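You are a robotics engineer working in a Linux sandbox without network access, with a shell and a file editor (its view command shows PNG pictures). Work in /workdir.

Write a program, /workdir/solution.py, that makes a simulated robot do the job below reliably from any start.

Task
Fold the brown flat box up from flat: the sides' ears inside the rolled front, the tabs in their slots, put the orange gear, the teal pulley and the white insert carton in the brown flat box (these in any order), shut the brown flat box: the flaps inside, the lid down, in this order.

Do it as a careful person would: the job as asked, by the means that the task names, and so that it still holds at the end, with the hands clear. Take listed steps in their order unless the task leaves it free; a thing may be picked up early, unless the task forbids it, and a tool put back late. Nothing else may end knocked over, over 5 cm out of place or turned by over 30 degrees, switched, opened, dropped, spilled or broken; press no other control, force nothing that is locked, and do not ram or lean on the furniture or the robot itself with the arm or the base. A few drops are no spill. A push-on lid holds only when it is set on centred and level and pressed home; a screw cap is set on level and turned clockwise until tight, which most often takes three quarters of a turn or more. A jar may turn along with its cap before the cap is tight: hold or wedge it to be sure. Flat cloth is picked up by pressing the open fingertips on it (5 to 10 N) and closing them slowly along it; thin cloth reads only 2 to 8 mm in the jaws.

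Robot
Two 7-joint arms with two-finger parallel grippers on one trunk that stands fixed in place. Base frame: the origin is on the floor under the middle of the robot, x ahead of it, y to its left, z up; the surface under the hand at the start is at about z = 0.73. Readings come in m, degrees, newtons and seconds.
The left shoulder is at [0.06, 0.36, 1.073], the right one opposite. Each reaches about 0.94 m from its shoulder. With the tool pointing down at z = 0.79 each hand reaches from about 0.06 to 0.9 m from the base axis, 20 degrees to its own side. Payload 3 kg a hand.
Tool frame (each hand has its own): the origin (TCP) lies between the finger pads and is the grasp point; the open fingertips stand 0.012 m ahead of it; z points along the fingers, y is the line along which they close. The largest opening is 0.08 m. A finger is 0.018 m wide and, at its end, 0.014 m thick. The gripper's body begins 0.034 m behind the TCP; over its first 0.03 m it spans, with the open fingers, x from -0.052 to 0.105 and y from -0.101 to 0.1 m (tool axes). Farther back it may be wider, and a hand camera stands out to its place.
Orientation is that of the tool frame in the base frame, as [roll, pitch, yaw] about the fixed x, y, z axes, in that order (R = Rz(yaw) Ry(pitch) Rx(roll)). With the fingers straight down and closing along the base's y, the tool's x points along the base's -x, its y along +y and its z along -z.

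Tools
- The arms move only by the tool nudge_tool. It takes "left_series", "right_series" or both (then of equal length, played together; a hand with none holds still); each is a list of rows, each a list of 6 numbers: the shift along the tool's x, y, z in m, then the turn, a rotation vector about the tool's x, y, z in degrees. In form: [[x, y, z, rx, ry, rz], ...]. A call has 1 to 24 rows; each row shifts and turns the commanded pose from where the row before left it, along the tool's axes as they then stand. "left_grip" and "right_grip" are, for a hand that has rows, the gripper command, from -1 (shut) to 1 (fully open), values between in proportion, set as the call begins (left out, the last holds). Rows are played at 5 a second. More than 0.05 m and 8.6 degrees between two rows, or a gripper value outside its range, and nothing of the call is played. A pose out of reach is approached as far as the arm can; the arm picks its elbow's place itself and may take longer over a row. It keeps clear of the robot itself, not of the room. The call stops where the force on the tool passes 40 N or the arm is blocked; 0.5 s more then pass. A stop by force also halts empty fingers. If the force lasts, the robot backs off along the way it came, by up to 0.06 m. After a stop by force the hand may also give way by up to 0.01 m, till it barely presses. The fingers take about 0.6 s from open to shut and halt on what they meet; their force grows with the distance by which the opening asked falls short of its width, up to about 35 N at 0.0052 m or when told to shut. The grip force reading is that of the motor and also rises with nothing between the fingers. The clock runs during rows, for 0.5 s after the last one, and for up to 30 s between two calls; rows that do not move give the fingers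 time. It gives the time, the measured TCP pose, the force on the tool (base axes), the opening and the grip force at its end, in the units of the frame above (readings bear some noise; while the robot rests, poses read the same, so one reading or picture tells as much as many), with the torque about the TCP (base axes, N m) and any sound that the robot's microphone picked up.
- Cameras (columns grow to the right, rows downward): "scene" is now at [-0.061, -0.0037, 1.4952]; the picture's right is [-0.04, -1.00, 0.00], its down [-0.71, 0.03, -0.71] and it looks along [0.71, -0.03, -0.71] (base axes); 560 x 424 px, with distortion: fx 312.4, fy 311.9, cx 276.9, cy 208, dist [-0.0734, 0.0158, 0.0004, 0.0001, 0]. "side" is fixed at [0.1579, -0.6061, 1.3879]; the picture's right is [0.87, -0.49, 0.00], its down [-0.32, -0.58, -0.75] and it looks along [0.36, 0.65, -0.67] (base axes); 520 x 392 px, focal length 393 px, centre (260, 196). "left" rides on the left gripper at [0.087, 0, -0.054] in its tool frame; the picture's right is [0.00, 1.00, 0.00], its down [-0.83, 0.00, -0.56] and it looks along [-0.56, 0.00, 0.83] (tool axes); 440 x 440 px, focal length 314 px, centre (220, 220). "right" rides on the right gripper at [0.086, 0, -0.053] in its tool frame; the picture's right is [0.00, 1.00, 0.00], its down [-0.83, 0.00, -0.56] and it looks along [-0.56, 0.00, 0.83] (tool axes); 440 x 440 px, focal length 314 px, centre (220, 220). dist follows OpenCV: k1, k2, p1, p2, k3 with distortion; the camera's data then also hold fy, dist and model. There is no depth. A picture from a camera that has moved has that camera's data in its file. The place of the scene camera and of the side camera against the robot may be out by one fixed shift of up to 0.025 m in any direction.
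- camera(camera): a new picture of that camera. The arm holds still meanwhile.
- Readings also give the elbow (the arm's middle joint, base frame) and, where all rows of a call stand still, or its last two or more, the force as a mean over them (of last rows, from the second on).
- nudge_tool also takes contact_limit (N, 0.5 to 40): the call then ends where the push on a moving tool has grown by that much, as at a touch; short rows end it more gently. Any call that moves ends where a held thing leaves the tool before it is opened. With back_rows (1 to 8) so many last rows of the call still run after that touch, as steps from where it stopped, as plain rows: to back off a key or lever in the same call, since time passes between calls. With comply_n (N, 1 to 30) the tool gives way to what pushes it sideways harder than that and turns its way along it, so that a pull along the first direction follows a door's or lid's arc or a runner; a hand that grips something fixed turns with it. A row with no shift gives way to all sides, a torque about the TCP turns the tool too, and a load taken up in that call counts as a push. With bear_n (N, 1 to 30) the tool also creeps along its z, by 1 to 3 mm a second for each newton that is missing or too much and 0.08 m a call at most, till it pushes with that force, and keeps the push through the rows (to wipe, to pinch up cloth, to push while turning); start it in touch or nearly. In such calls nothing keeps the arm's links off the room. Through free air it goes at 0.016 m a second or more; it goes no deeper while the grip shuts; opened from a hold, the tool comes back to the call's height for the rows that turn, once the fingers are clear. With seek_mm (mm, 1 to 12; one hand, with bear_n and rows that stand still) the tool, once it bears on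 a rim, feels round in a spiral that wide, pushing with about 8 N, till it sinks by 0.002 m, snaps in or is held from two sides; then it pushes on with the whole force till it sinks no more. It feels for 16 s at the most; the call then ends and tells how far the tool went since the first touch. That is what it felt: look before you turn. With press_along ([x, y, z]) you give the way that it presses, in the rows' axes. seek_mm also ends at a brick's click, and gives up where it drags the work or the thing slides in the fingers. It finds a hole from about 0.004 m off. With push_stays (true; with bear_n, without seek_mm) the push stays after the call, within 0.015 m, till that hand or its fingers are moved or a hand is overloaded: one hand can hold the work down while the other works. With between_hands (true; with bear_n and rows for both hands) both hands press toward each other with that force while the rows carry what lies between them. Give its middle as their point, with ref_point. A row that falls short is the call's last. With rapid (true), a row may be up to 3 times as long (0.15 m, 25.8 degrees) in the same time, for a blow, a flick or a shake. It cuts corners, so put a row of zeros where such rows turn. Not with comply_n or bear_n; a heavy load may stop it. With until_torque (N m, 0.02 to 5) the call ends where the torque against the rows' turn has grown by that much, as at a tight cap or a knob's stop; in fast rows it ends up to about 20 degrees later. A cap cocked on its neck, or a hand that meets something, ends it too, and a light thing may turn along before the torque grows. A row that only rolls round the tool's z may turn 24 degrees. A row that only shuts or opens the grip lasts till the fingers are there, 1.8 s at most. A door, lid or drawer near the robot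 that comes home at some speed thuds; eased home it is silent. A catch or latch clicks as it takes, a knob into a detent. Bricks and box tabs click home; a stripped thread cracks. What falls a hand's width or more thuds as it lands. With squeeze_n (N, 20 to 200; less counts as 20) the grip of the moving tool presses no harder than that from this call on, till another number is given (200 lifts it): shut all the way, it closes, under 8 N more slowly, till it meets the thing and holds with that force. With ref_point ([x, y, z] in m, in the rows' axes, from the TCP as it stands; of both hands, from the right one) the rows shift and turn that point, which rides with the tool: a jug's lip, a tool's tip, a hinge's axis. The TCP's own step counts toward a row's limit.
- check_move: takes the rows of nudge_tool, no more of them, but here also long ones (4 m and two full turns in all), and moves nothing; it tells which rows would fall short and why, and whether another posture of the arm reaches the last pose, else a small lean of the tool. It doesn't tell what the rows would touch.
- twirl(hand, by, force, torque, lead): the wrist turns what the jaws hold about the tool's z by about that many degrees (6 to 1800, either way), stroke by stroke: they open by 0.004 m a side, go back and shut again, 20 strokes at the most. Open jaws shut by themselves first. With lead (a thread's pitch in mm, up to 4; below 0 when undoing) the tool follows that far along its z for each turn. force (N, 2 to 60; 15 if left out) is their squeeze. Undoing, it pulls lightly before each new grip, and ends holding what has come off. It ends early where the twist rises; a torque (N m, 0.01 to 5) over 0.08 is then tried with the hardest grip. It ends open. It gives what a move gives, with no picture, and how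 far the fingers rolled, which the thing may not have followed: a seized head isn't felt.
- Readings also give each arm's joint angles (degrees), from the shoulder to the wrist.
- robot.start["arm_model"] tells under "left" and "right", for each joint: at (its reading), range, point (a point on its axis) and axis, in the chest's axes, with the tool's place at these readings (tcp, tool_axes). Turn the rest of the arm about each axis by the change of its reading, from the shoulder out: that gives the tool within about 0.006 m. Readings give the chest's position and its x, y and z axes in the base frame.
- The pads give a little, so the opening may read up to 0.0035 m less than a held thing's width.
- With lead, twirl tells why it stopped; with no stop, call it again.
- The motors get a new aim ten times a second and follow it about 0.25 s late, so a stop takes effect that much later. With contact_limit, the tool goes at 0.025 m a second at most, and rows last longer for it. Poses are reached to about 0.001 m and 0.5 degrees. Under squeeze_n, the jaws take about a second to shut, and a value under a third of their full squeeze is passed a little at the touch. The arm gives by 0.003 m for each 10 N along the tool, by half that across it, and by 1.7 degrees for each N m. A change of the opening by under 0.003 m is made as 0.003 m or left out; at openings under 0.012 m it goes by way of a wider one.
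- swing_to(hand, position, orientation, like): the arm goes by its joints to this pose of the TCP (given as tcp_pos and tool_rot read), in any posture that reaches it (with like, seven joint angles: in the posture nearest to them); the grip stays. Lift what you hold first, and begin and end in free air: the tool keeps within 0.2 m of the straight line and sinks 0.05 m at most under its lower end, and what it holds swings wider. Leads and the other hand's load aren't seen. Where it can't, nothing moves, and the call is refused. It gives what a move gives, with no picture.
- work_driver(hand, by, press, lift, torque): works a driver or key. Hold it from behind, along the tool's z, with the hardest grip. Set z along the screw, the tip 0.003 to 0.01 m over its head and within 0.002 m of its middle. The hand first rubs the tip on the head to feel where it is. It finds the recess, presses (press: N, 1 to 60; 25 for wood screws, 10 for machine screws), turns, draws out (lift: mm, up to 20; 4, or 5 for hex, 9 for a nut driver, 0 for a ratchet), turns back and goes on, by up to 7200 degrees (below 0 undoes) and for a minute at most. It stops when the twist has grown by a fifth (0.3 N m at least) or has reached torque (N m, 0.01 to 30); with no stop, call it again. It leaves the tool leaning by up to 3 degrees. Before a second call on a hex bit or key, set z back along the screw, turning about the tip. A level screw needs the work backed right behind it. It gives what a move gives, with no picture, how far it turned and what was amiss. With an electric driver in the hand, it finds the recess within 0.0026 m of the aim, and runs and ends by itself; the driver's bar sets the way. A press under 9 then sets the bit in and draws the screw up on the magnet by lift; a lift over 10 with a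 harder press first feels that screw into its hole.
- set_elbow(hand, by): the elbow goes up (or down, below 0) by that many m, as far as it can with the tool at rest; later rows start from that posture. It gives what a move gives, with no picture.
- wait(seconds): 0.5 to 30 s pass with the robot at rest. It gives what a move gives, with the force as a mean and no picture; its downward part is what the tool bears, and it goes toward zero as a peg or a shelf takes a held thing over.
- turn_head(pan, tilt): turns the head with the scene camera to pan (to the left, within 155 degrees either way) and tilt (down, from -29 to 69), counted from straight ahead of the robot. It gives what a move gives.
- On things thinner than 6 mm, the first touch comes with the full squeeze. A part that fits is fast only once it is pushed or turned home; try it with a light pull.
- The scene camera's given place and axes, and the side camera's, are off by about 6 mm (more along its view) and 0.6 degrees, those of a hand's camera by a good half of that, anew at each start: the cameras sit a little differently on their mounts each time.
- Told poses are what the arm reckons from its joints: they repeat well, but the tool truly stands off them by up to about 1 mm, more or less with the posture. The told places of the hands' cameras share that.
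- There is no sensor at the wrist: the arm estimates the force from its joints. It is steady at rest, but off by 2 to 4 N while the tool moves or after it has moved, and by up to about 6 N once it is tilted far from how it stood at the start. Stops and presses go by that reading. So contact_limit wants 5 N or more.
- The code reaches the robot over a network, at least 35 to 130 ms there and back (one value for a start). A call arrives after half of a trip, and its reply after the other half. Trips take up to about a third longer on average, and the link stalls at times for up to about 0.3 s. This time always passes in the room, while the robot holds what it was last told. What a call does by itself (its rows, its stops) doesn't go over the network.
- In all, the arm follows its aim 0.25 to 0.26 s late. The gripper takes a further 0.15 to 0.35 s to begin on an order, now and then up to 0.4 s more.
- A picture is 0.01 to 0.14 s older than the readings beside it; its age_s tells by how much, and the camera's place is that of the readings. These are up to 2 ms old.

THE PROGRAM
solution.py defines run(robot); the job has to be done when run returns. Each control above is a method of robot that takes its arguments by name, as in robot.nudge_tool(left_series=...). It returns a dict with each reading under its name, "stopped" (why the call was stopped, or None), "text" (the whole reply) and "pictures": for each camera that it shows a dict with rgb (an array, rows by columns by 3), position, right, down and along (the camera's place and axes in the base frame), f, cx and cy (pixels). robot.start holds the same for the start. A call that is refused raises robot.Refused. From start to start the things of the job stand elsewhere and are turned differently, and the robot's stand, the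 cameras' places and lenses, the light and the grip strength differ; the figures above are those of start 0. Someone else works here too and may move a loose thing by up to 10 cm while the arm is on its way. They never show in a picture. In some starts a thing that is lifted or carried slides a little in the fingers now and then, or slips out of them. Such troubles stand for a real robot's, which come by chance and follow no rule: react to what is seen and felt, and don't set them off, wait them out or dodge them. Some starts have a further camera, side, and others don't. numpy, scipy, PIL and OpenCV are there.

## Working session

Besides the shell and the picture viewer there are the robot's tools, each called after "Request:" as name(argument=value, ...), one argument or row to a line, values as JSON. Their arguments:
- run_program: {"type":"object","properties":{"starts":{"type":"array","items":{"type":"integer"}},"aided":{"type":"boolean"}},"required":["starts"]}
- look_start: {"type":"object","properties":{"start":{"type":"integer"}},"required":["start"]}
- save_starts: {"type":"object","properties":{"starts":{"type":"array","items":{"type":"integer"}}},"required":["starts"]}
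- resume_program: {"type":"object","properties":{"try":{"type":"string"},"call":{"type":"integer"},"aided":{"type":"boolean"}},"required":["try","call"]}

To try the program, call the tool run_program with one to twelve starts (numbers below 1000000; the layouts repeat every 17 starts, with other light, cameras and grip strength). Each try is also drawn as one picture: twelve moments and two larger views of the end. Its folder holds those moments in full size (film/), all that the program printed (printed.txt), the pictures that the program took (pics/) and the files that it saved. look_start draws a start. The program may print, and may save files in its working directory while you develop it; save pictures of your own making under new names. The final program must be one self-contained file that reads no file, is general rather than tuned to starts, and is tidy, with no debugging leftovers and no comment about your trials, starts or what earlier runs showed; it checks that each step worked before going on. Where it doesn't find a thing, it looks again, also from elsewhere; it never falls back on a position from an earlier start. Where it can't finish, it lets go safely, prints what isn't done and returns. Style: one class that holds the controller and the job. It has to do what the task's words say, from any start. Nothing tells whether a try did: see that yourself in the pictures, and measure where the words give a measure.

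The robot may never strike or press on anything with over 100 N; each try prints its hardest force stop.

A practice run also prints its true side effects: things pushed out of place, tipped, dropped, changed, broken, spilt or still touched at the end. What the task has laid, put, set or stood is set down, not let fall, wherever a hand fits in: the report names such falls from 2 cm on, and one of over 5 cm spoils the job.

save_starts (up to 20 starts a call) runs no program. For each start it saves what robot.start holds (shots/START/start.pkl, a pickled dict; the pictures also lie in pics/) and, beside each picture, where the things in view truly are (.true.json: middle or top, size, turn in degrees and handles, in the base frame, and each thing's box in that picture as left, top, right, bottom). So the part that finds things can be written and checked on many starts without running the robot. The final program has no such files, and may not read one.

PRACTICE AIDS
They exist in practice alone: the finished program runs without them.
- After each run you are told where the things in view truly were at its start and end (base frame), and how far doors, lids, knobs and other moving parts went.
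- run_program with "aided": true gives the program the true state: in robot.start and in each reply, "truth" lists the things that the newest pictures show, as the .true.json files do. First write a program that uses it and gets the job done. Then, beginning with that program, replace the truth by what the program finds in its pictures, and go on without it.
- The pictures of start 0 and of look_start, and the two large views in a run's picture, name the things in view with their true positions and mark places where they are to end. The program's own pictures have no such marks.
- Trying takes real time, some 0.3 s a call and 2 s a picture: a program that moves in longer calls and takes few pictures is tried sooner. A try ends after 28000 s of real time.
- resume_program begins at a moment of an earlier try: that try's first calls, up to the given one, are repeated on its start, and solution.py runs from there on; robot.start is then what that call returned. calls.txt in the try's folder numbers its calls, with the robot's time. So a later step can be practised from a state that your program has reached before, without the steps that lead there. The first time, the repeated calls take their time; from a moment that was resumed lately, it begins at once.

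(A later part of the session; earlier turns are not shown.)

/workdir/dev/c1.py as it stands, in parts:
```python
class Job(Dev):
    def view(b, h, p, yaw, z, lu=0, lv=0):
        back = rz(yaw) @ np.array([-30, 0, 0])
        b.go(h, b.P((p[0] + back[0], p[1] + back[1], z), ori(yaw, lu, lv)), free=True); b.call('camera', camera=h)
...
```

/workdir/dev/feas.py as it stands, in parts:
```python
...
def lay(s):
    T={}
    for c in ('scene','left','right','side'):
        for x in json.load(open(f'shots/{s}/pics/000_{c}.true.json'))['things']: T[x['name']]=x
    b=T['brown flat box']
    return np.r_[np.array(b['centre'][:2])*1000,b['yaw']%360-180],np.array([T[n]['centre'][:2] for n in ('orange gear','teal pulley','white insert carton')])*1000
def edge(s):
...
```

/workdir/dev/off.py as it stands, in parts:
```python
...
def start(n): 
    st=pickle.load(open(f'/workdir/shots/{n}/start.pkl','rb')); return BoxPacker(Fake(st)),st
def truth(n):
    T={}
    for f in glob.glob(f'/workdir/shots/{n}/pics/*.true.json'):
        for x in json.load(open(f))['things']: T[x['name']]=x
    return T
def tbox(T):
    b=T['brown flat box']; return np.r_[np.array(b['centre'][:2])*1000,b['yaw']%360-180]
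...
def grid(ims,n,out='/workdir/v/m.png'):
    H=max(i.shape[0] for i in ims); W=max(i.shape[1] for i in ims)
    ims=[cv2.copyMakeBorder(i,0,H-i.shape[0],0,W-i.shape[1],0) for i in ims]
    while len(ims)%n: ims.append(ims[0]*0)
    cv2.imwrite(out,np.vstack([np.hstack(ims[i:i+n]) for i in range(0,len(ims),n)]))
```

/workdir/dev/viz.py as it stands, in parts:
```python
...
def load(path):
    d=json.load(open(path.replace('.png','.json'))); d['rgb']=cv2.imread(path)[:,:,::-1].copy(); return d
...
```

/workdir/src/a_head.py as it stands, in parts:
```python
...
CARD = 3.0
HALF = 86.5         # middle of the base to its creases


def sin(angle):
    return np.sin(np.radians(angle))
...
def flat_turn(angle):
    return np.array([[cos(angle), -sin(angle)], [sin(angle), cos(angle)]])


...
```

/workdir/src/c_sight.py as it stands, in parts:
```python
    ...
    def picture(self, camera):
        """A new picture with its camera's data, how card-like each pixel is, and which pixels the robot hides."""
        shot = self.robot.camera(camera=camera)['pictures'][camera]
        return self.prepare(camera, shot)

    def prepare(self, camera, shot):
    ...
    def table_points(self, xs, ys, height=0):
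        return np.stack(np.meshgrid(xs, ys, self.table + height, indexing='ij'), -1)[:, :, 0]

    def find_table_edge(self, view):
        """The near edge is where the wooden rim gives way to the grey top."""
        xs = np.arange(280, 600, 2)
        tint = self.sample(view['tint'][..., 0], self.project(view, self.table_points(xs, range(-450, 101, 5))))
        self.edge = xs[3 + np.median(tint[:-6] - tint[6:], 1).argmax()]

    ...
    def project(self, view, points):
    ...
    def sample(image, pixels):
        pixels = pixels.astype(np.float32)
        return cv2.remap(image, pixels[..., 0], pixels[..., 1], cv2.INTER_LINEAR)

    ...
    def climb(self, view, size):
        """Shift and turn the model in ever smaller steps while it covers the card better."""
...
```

```bash
cd /workdir; cat > dev/o3.py <<'E'
exec(open('/workdir/dev/off.py').read())
from viz import load
np.set_printoptions(precision=2)
F=sorted(glob.glob('/workdir/runs/045_start11/pics/0[0-9][0-9]_*[t].png'))[2:]
for names in (('006_left','011_left','023_left','027_left','046_right','051_right','061_right','070_right','074_scene'),[f.split('/')[-1][:-4] for f in F if f[-12:-9] not in('035','037')]):
  b,st=start(11); b.arm_blocks=lambda h:[]; b.edge=446; b.box=np.array([605,-70,6.])
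  V=[b.prepare(n[4:],load(f'/workdir/runs/045_start11/pics/{n}.png')) for n in names]
  t=time.time(); b.fit(V,['left','right','scene']); print(b.box,b.mount); E=[]
  for f in F:
    b.box=np.array([608,-75,5.]); v=b.prepare(f.split('_')[-1][:-4],load(f)); b.climb(v,8); q=b.fit([v])[0]
    if q>.5: E.append(b.box-[605.27,-70.63,6.17])
  print(np.mean(E,0),np.std(E,0),np.abs(E).max(0))
E
python3 dev/o3.py
```

```text
[605.1  -70.53   6.12] {'left': array([ 1.61,  2.43,  1.61, -0.  , -0.18,  0.06]), 'right': array([-1.76, -1.59, -4.99,  0.41,  0.29,  0.44]), 'scene': array([-9.5 , -5.99, 28.33, -0.41, -0.17,  0.38])}
[-0.34  0.27 -0.04] [0.55 0.33 0.1 ] [1.29 1.24 0.27]
[605.07 -70.39   6.19] {'left': array([0.57, 2.86, 1.28, 0.11, 0.  , 0.08]), 'right': array([-1.37, -1.4 , -4.97,  0.39,  0.2 ,  0.31]), 'scene': array([0., 0., 0., 0., 0., 0.])}
[-0.3   0.18  0.03] [0.42 0.33 0.09] [1.14 0.67 0.2 ]
```

Request:
save_starts(
  starts=[17,18,19,20,21,22,23,24,25,26,27,28,29,30,31,32,33,34,35,36],
)

```text
shots/17: start.pkl, pics/000_scene.true.json, pics/000_right.true.json, pics/000_left.true.json, pics/000_side.true.json
shots/18: start.pkl, pics/000_scene.true.json, pics/000_right.true.json, pics/000_left.true.json, pics/000_side.true.json
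shots/19: start.pkl, pics/000_scene.true.json, pics/000_right.true.json, pics/000_left.true.json, pics/000_side.true.json
shots/20: start.pkl, pics/000_scene.true.json, pics/000_right.true.json, pics/000_left.true.json, pics/000_side.true.json
shots/21: start.pkl, pics/000_scene.true.json, pics/000_right.true.json, pics/000_left.true.json, pics/000_side.true.json
shots/22: start.pkl, pics/000_scene.true.json, pics/000_right.true.json, pics/000_left.true.json, pics/000_side.true.json
shots/23: start.pkl, pics/000_scene.true.json, pics/000_right.true.json, pics/000_left.true.json, pics/000_side.true.json
shots/24: start.pkl, pics/000_scene.true.json, pics/000_right.true.json, pics/000_left.true.json, pics/000_side.true.json
shots/25: start.pkl, pics/000_scene.true.json, pics/000_right.true.json, pics/000_left.true.json, pics/000_side.true.json
shots/26: start.pkl, pics/000_scene.true.json, pics/000_right.true.json, pics/000_left.true.json, pics/000_side.true.json
shots/27: start.pkl, pics/000_scene.true.json, pics/000_right.true.json, pics/000_left.true.json, pics/000_side.true.json
shots/28: start.pkl, pics/000_scene.true.json, pics/000_right.true.json, pics/000_left.true.json, pics/000_side.true.json
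shots/29: start.pkl, pics/000_scene.true.json, pics/000_right.true.json, pics/000_left.true.json, pics/000_side.true.json
shots/30: start.pkl, pics/000_scene.true.json, pics/000_right.true.json, pics/000_left.true.json, pics/000_side.true.json
shots/31: start.pkl, pics/000_scene.true.json, pics/000_right.true.json, pics/000_left.true.json, pics/000_side.true.json
shots/32: start.pkl, pics/000_scene.true.json, pics/000_right.true.json, pics/000_left.true.json, pics/000_side.true.json
shots/33: start.pkl, pics/000_scene.true.json, pics/000_right.true.json, pics/000_left.true.json, pics/000_side.true.json
shots/34: start.pkl, pics/000_scene.true.json, pics/000_right.true.json, pics/000_left.true.json, pics/000_side.true.json
shots/35: start.pkl, pics/000_scene.true.json, pics/000_right.true.json, pics/000_left.true.json, pics/000_side.true.json
shots/36: start.pkl, pics/000_scene.true.json, pics/000_right.true.json, pics/000_left.true.json, pics/000_side.true.json
```

```bash
cd /workdir; cat > dev/o4.py <<'E'
exec(open('/workdir/dev/off.py').read())
rows=[]
for cam in ('left','right','scene'):
  ims=[]
  for n in range(37):
    b,st=start(n); T=truth(n); b.box=tbox(T); v=b.prepare(cam,st['pictures'][cam]); out=[]
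    for nm in ('white insert carton','orange gear','teal pulley'):
        c=np.array(T[nm]['centre'])*1000; r=60 if cam=='scene' else 45
        m=b.project(v,b.table_points(np.linspace(c[0]+r,c[0]-r,66),np.linspace(c[1]+r,c[1]-r,66),18)); 
        out.append(b.sample(v['rgb'],m)[:,:,::-1])
    if cam!='scene' and not (out[0][33,33].any()): continue
    im=np.vstack(out).copy(); cv2.putText(im,str(n),(0,10),0,.4,(0,255,255)); ims.append(im)
  rows+=ims[:22]+[ims[0]*0]*(22-len(ims[:22]))
grid(rows,22)
E
python3 dev/o4.py
```

```text
(no output)
```

View /workdir/v/m.png

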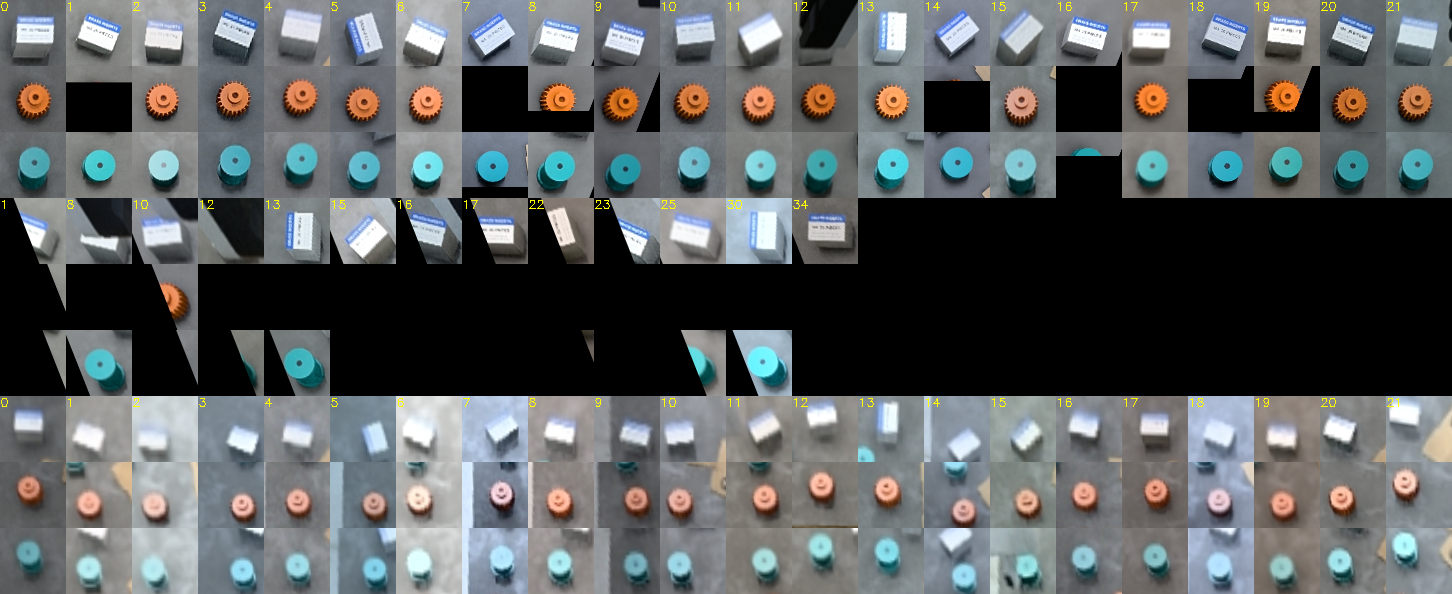

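```bash
cd /workdir; python3 - <<'E'
p='src/a_head.py'; s=open(p).read()
s=s.replace('''HALF = 86.5         # middle of the base to its creases
''','''HALF = 86.5         # middle of the base to its creases
GEAR, PULLEY, CARTON = 'orange gear', 'teal pulley', 'white insert carton'
RADIUS = {GEAR: 23.5, PULLEY: 21.0, CARTON: 31.0}
''')
open(p,'w').write(s)
E
cat > src/d_things.py <<'E'
    def spot(self, view, name, middle=(650, -130), span=(330, 540)):
        """Best match for one of the three things in a picture: its x, y, yaw and how well it stands out."""
        red_blue, red_green = view['tint'][..., 0], view['tint'][..., 1]
        green_blue = red_blue - red_green
        blue = np.clip(0.4 * red_green - green_blue - 0.04, 0, 0.2)
        if name == GEAR:
            feature = np.clip(np.minimum(red_green - 0.12, 3 * green_blue), 0, 0.4)
        elif name == PULLEY:
            feature = np.clip(-red_green - np.abs(green_blue) - 0.03, 0, 0.4)
        else:
            feature = 0.5 * view['light'] - np.clip(np.abs(red_blue + 0.3 * blue) - 0.05, 0, 0.25) + 4 * blue
        yaw, turns = 0.0, range(0, 180, 12)
        for grid in (3.0, 1.0):
            xs, ys = (np.arange(c - s, c + s, grid) for c, s in zip(middle, span))
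            pixels = self.project(view, self.table_points(xs, ys, 20 if name == CARTON else 11))
            seen = self.sample(view['clear'], pixels).astype(np.float32)
            maps = [self.sample(image, pixels) * seen for image in (feature, blue)]
            across = np.moveaxis(np.mgrid[-39:39.1:grid, -39:39.1:grid], 0, -1)
            best = (-1.0,)
            for yaw in turns if name == CARTON else (0,):
                outside = ((np.abs(across @ flat_turn(yaw)) - (25, 18)).max(-1) if name == CARTON
                           else np.linalg.norm(across, axis=-1) - RADIUS[name])
                inner = np.clip(0.5 - outside / grid, 0, 1)
                ring = np.clip(0.5 - (outside - 7) / grid, 0, 1) - inner
                share, total, rim_share, rim_total = (
                    cv2.filter2D(image, -1, kernel / kernel.sum(), borderType=cv2.BORDER_CONSTANT)
                    for kernel in (inner, ring) for image in (seen, maps[0]))
                contrast = total / (share + 1e-6) - rim_total / (rim_share + 1e-6)
                contrast[(share < 0.9) | (rim_share < 0.6)] = -1
                i, j = np.unravel_index(contrast.argmax(), contrast.shape)
                best = max(best, (float(contrast[i, j]), xs[i], ys[j], yaw))
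            middle, span, turns = best[1:3], (50, 50), best[3] + np.arange(-10, 11, 2)
        return np.array(best[1:]), best[0]

E
cat > dev/o5.py <<'E'
exec(open('/workdir/dev/off.py').read())
np.set_printoptions(precision=2)
for cam in ('left','scene'):
  for nm in RADIUS:
    ok=[];bad=[];miss=[]
    for n in range(37):
        b,st=start(n); T=truth(n); b.box=tbox(T); v=b.prepare('scene',st['pictures']['scene']); b.find_table_edge(v); v=b.prepare(cam,st['pictures'][cam])
        c=np.array(T[nm]['centre'])*1000; p,s=b.spot(v,nm); e=np.r_[p[:2]-c[:2],(p[2]-T[nm]['yaw']+90)%180-90]
        vis=b.sample(v['clear'],b.project(v,c+np.array([[[0,0,0],[30,0,0],[-30,0,0],[0,30,0],[0,-30,0]]]))).all()
        if np.hypot(*e[:2])<(45 if cam=='scene' else 15): 
            ok.append([s,*e]); cv2.circle(v['clear'],tuple(b.project(v,c).astype(int).tolist()),45 if cam=='left' else 14,0,-1); p,s=b.spot(v,nm); bad.append((round(s,2),n,*p[:2].astype(int)))
        elif vis: miss.append((n,round(s,2)))
        else: bad.append((round(s,2),n,*p[:2].astype(int)))
    ok=np.array(ok); print(cam,nm,len(ok),'low',np.sort(ok[:,0])[:4],'err',ok[:,1:].mean(0),ok[:,1:].std(0),'false',[list(map(float,x)) for x in sorted(bad)[-3:]],'miss',miss)
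E
python3 dev/o5.py
```

```text
left orange gear 30 low [0.21 0.25 0.28 0.29] err [-2.37  0.53 -6.17] [ 3.06  2.72 69.36] false [[0.06, 8.0, 491.0, 249.0], [0.07, 3.0, 448.0, 38.0], [0.08, 9.0, 483.0, 302.0]] miss []
left teal pulley 33 low [0.16 0.22 0.22 0.22] err [-6.18  0.97 -4.36] [ 5.07  4.3  61.73] false [[0.02, 18.0, 644.0, 102.0], [0.09, 16.0, 564.0, 151.0], [0.13, 15.0, 728.0, 273.0]] miss [(9, 0.24), (36, 0.24)]
left white insert carton 24 low [0.21 0.23 0.23 0.27] err [-1.38  0.17  3.67] [ 3.04  3.18 17.82] false [[0.28, 25.0, 460.0, 222.0], [0.29, 9.0, 590.0, 272.0], [0.32, 29.0, 729.0, 158.0]] miss []
scene orange gear 37 low [0.07 0.07 0.09 0.12] err [ -8.95   0.54 -14.86] [13.4  13.14 67.16] false [[0.15, 36.0, 974.0, -30.0], [0.16, 19.0, 985.0, -53.0], [0.16, 34.0, 941.0, -66.0]] miss []
scene teal pulley 37 low [0.09 0.09 0.11 0.11] err [-14.97  -0.89  -2.05] [14.17 13.63 61.56] false [[0.07, 36.0, 832.0, -678.0], [0.08, 20.0, 812.0, -665.0], [0.09, 15.0, 821.0, -652.0]] miss []
scene white insert carton 22 low [0.14 0.15 0.17 0.17] err [  1.64   0.64 -16.23] [15.63 14.8  42.83] false [[0.28, 23.0, 809.0, -653.0], [0.29, 20.0, 777.0, -629.0], [0.31, 0.0, 942.0, -650.0]] miss [(1, 0.26), (2, 0.22), (4, 0.21), (6, 0.15), (7, 0.24), (14, 0.19), (15, 0.25), (18, 0.2), (25, 0.16), (30, 0.25), (31, 0.21), (32, 0.21), (33, 0.2), (35, 0.21), (36, 0.31)]
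```

```bash
cd /workdir; python3 - <<'E'
p='src/d_things.py'; s=open(p).read()
s=s.replace("3 * green_blue), 0, 0.4)","3 * green_blue), 0, 0.25)").replace("- 0.03, 0, 0.4)","- 0.03, 0, 0.25)")
s=s.replace("blue = np.clip(0.4 * red_green - green_blue - 0.04, 0, 0.2)","blue = np.clip(np.minimum(0.5 * red_green - green_blue - 0.03, -red_green), 0, 0.15)")
s=s.replace("np.clip(np.abs(red_blue + 0.3 * blue) - 0.05, 0, 0.25) + 4 * blue","np.clip(np.abs(red_blue) - 0.05, 0, 0.25) + 5 * blue")
s=s.replace("""                contrast[(share""","""                if name == CARTON and labelled:
                    contrast = np.minimum(contrast, 14 * cv2.filter2D(maps[1], -1, inner / inner.sum()) + 0.2 * contrast)
                contrast[(share""")
s=s.replace("span=(330, 540))","span=(290, 540), labelled=True)")
open(p,'w').write(s)
E
python3 dev/o5.py
```

```text
left orange gear 30 low [0.16 0.17 0.17 0.17] err [-1.8   0.2  -6.17] [ 3.06  2.81 69.36] false [[0.06, 8.0, 491.0, 249.0], [0.07, 3.0, 448.0, 38.0], [0.08, 9.0, 483.0, 302.0]] miss []
left teal pulley 32 low [0.13 0.13 0.14 0.14] err [-6.06  0.94 -2.44] [ 5.67  4.62 61.71] false [[0.06, 16.0, 564.0, 151.0], [0.08, 15.0, 728.0, 272.0], [0.2, 12.0, 751.0, 119.0]] miss [(9, 0.15), (36, 0.15)]
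left white insert carton 24 low [0.21 0.23 0.24 0.25] err [-1.75  0.17  3.67] [ 3.19  3.24 17.82] false [[0.06, 9.0, 591.0, 272.0], [0.06, 25.0, 458.0, 221.0], [0.06, 29.0, 728.0, 158.0]] miss []
scene orange gear 37 low [0.06 0.07 0.09 0.11] err [ -8.86   0.54 -14.86] [13.45 13.14 67.16] false [[0.09, 31.0, 936.0, -258.0], [0.11, 1.0, 928.0, -163.0], [0.12, 34.0, 941.0, -47.0]] miss []
scene teal pulley 37 low [0.08 0.08 0.1  0.1 ] err [-15.14  -0.92  -2.05] [13.89 13.66 61.56] false [[0.07, 36.0, 832.0, -677.0], [0.08, 20.0, 812.0, -665.0], [0.09, 15.0, 821.0, -652.0]] miss []
scene white insert carton 31 low [0.05 0.1  0.11 0.12] err [ -0.13   0.29 -13.71] [15.24 13.64 46.32] false [[0.16, 32.0, 946.0, -636.0], [0.16, 36.0, 860.0, -651.0], [0.19, 0.0, 859.0, -624.0]] miss [(2, 0.1), (3, 0.1), (6, 0.03), (18, 0.03), (26, 0.14), (35, 0.03)]
```

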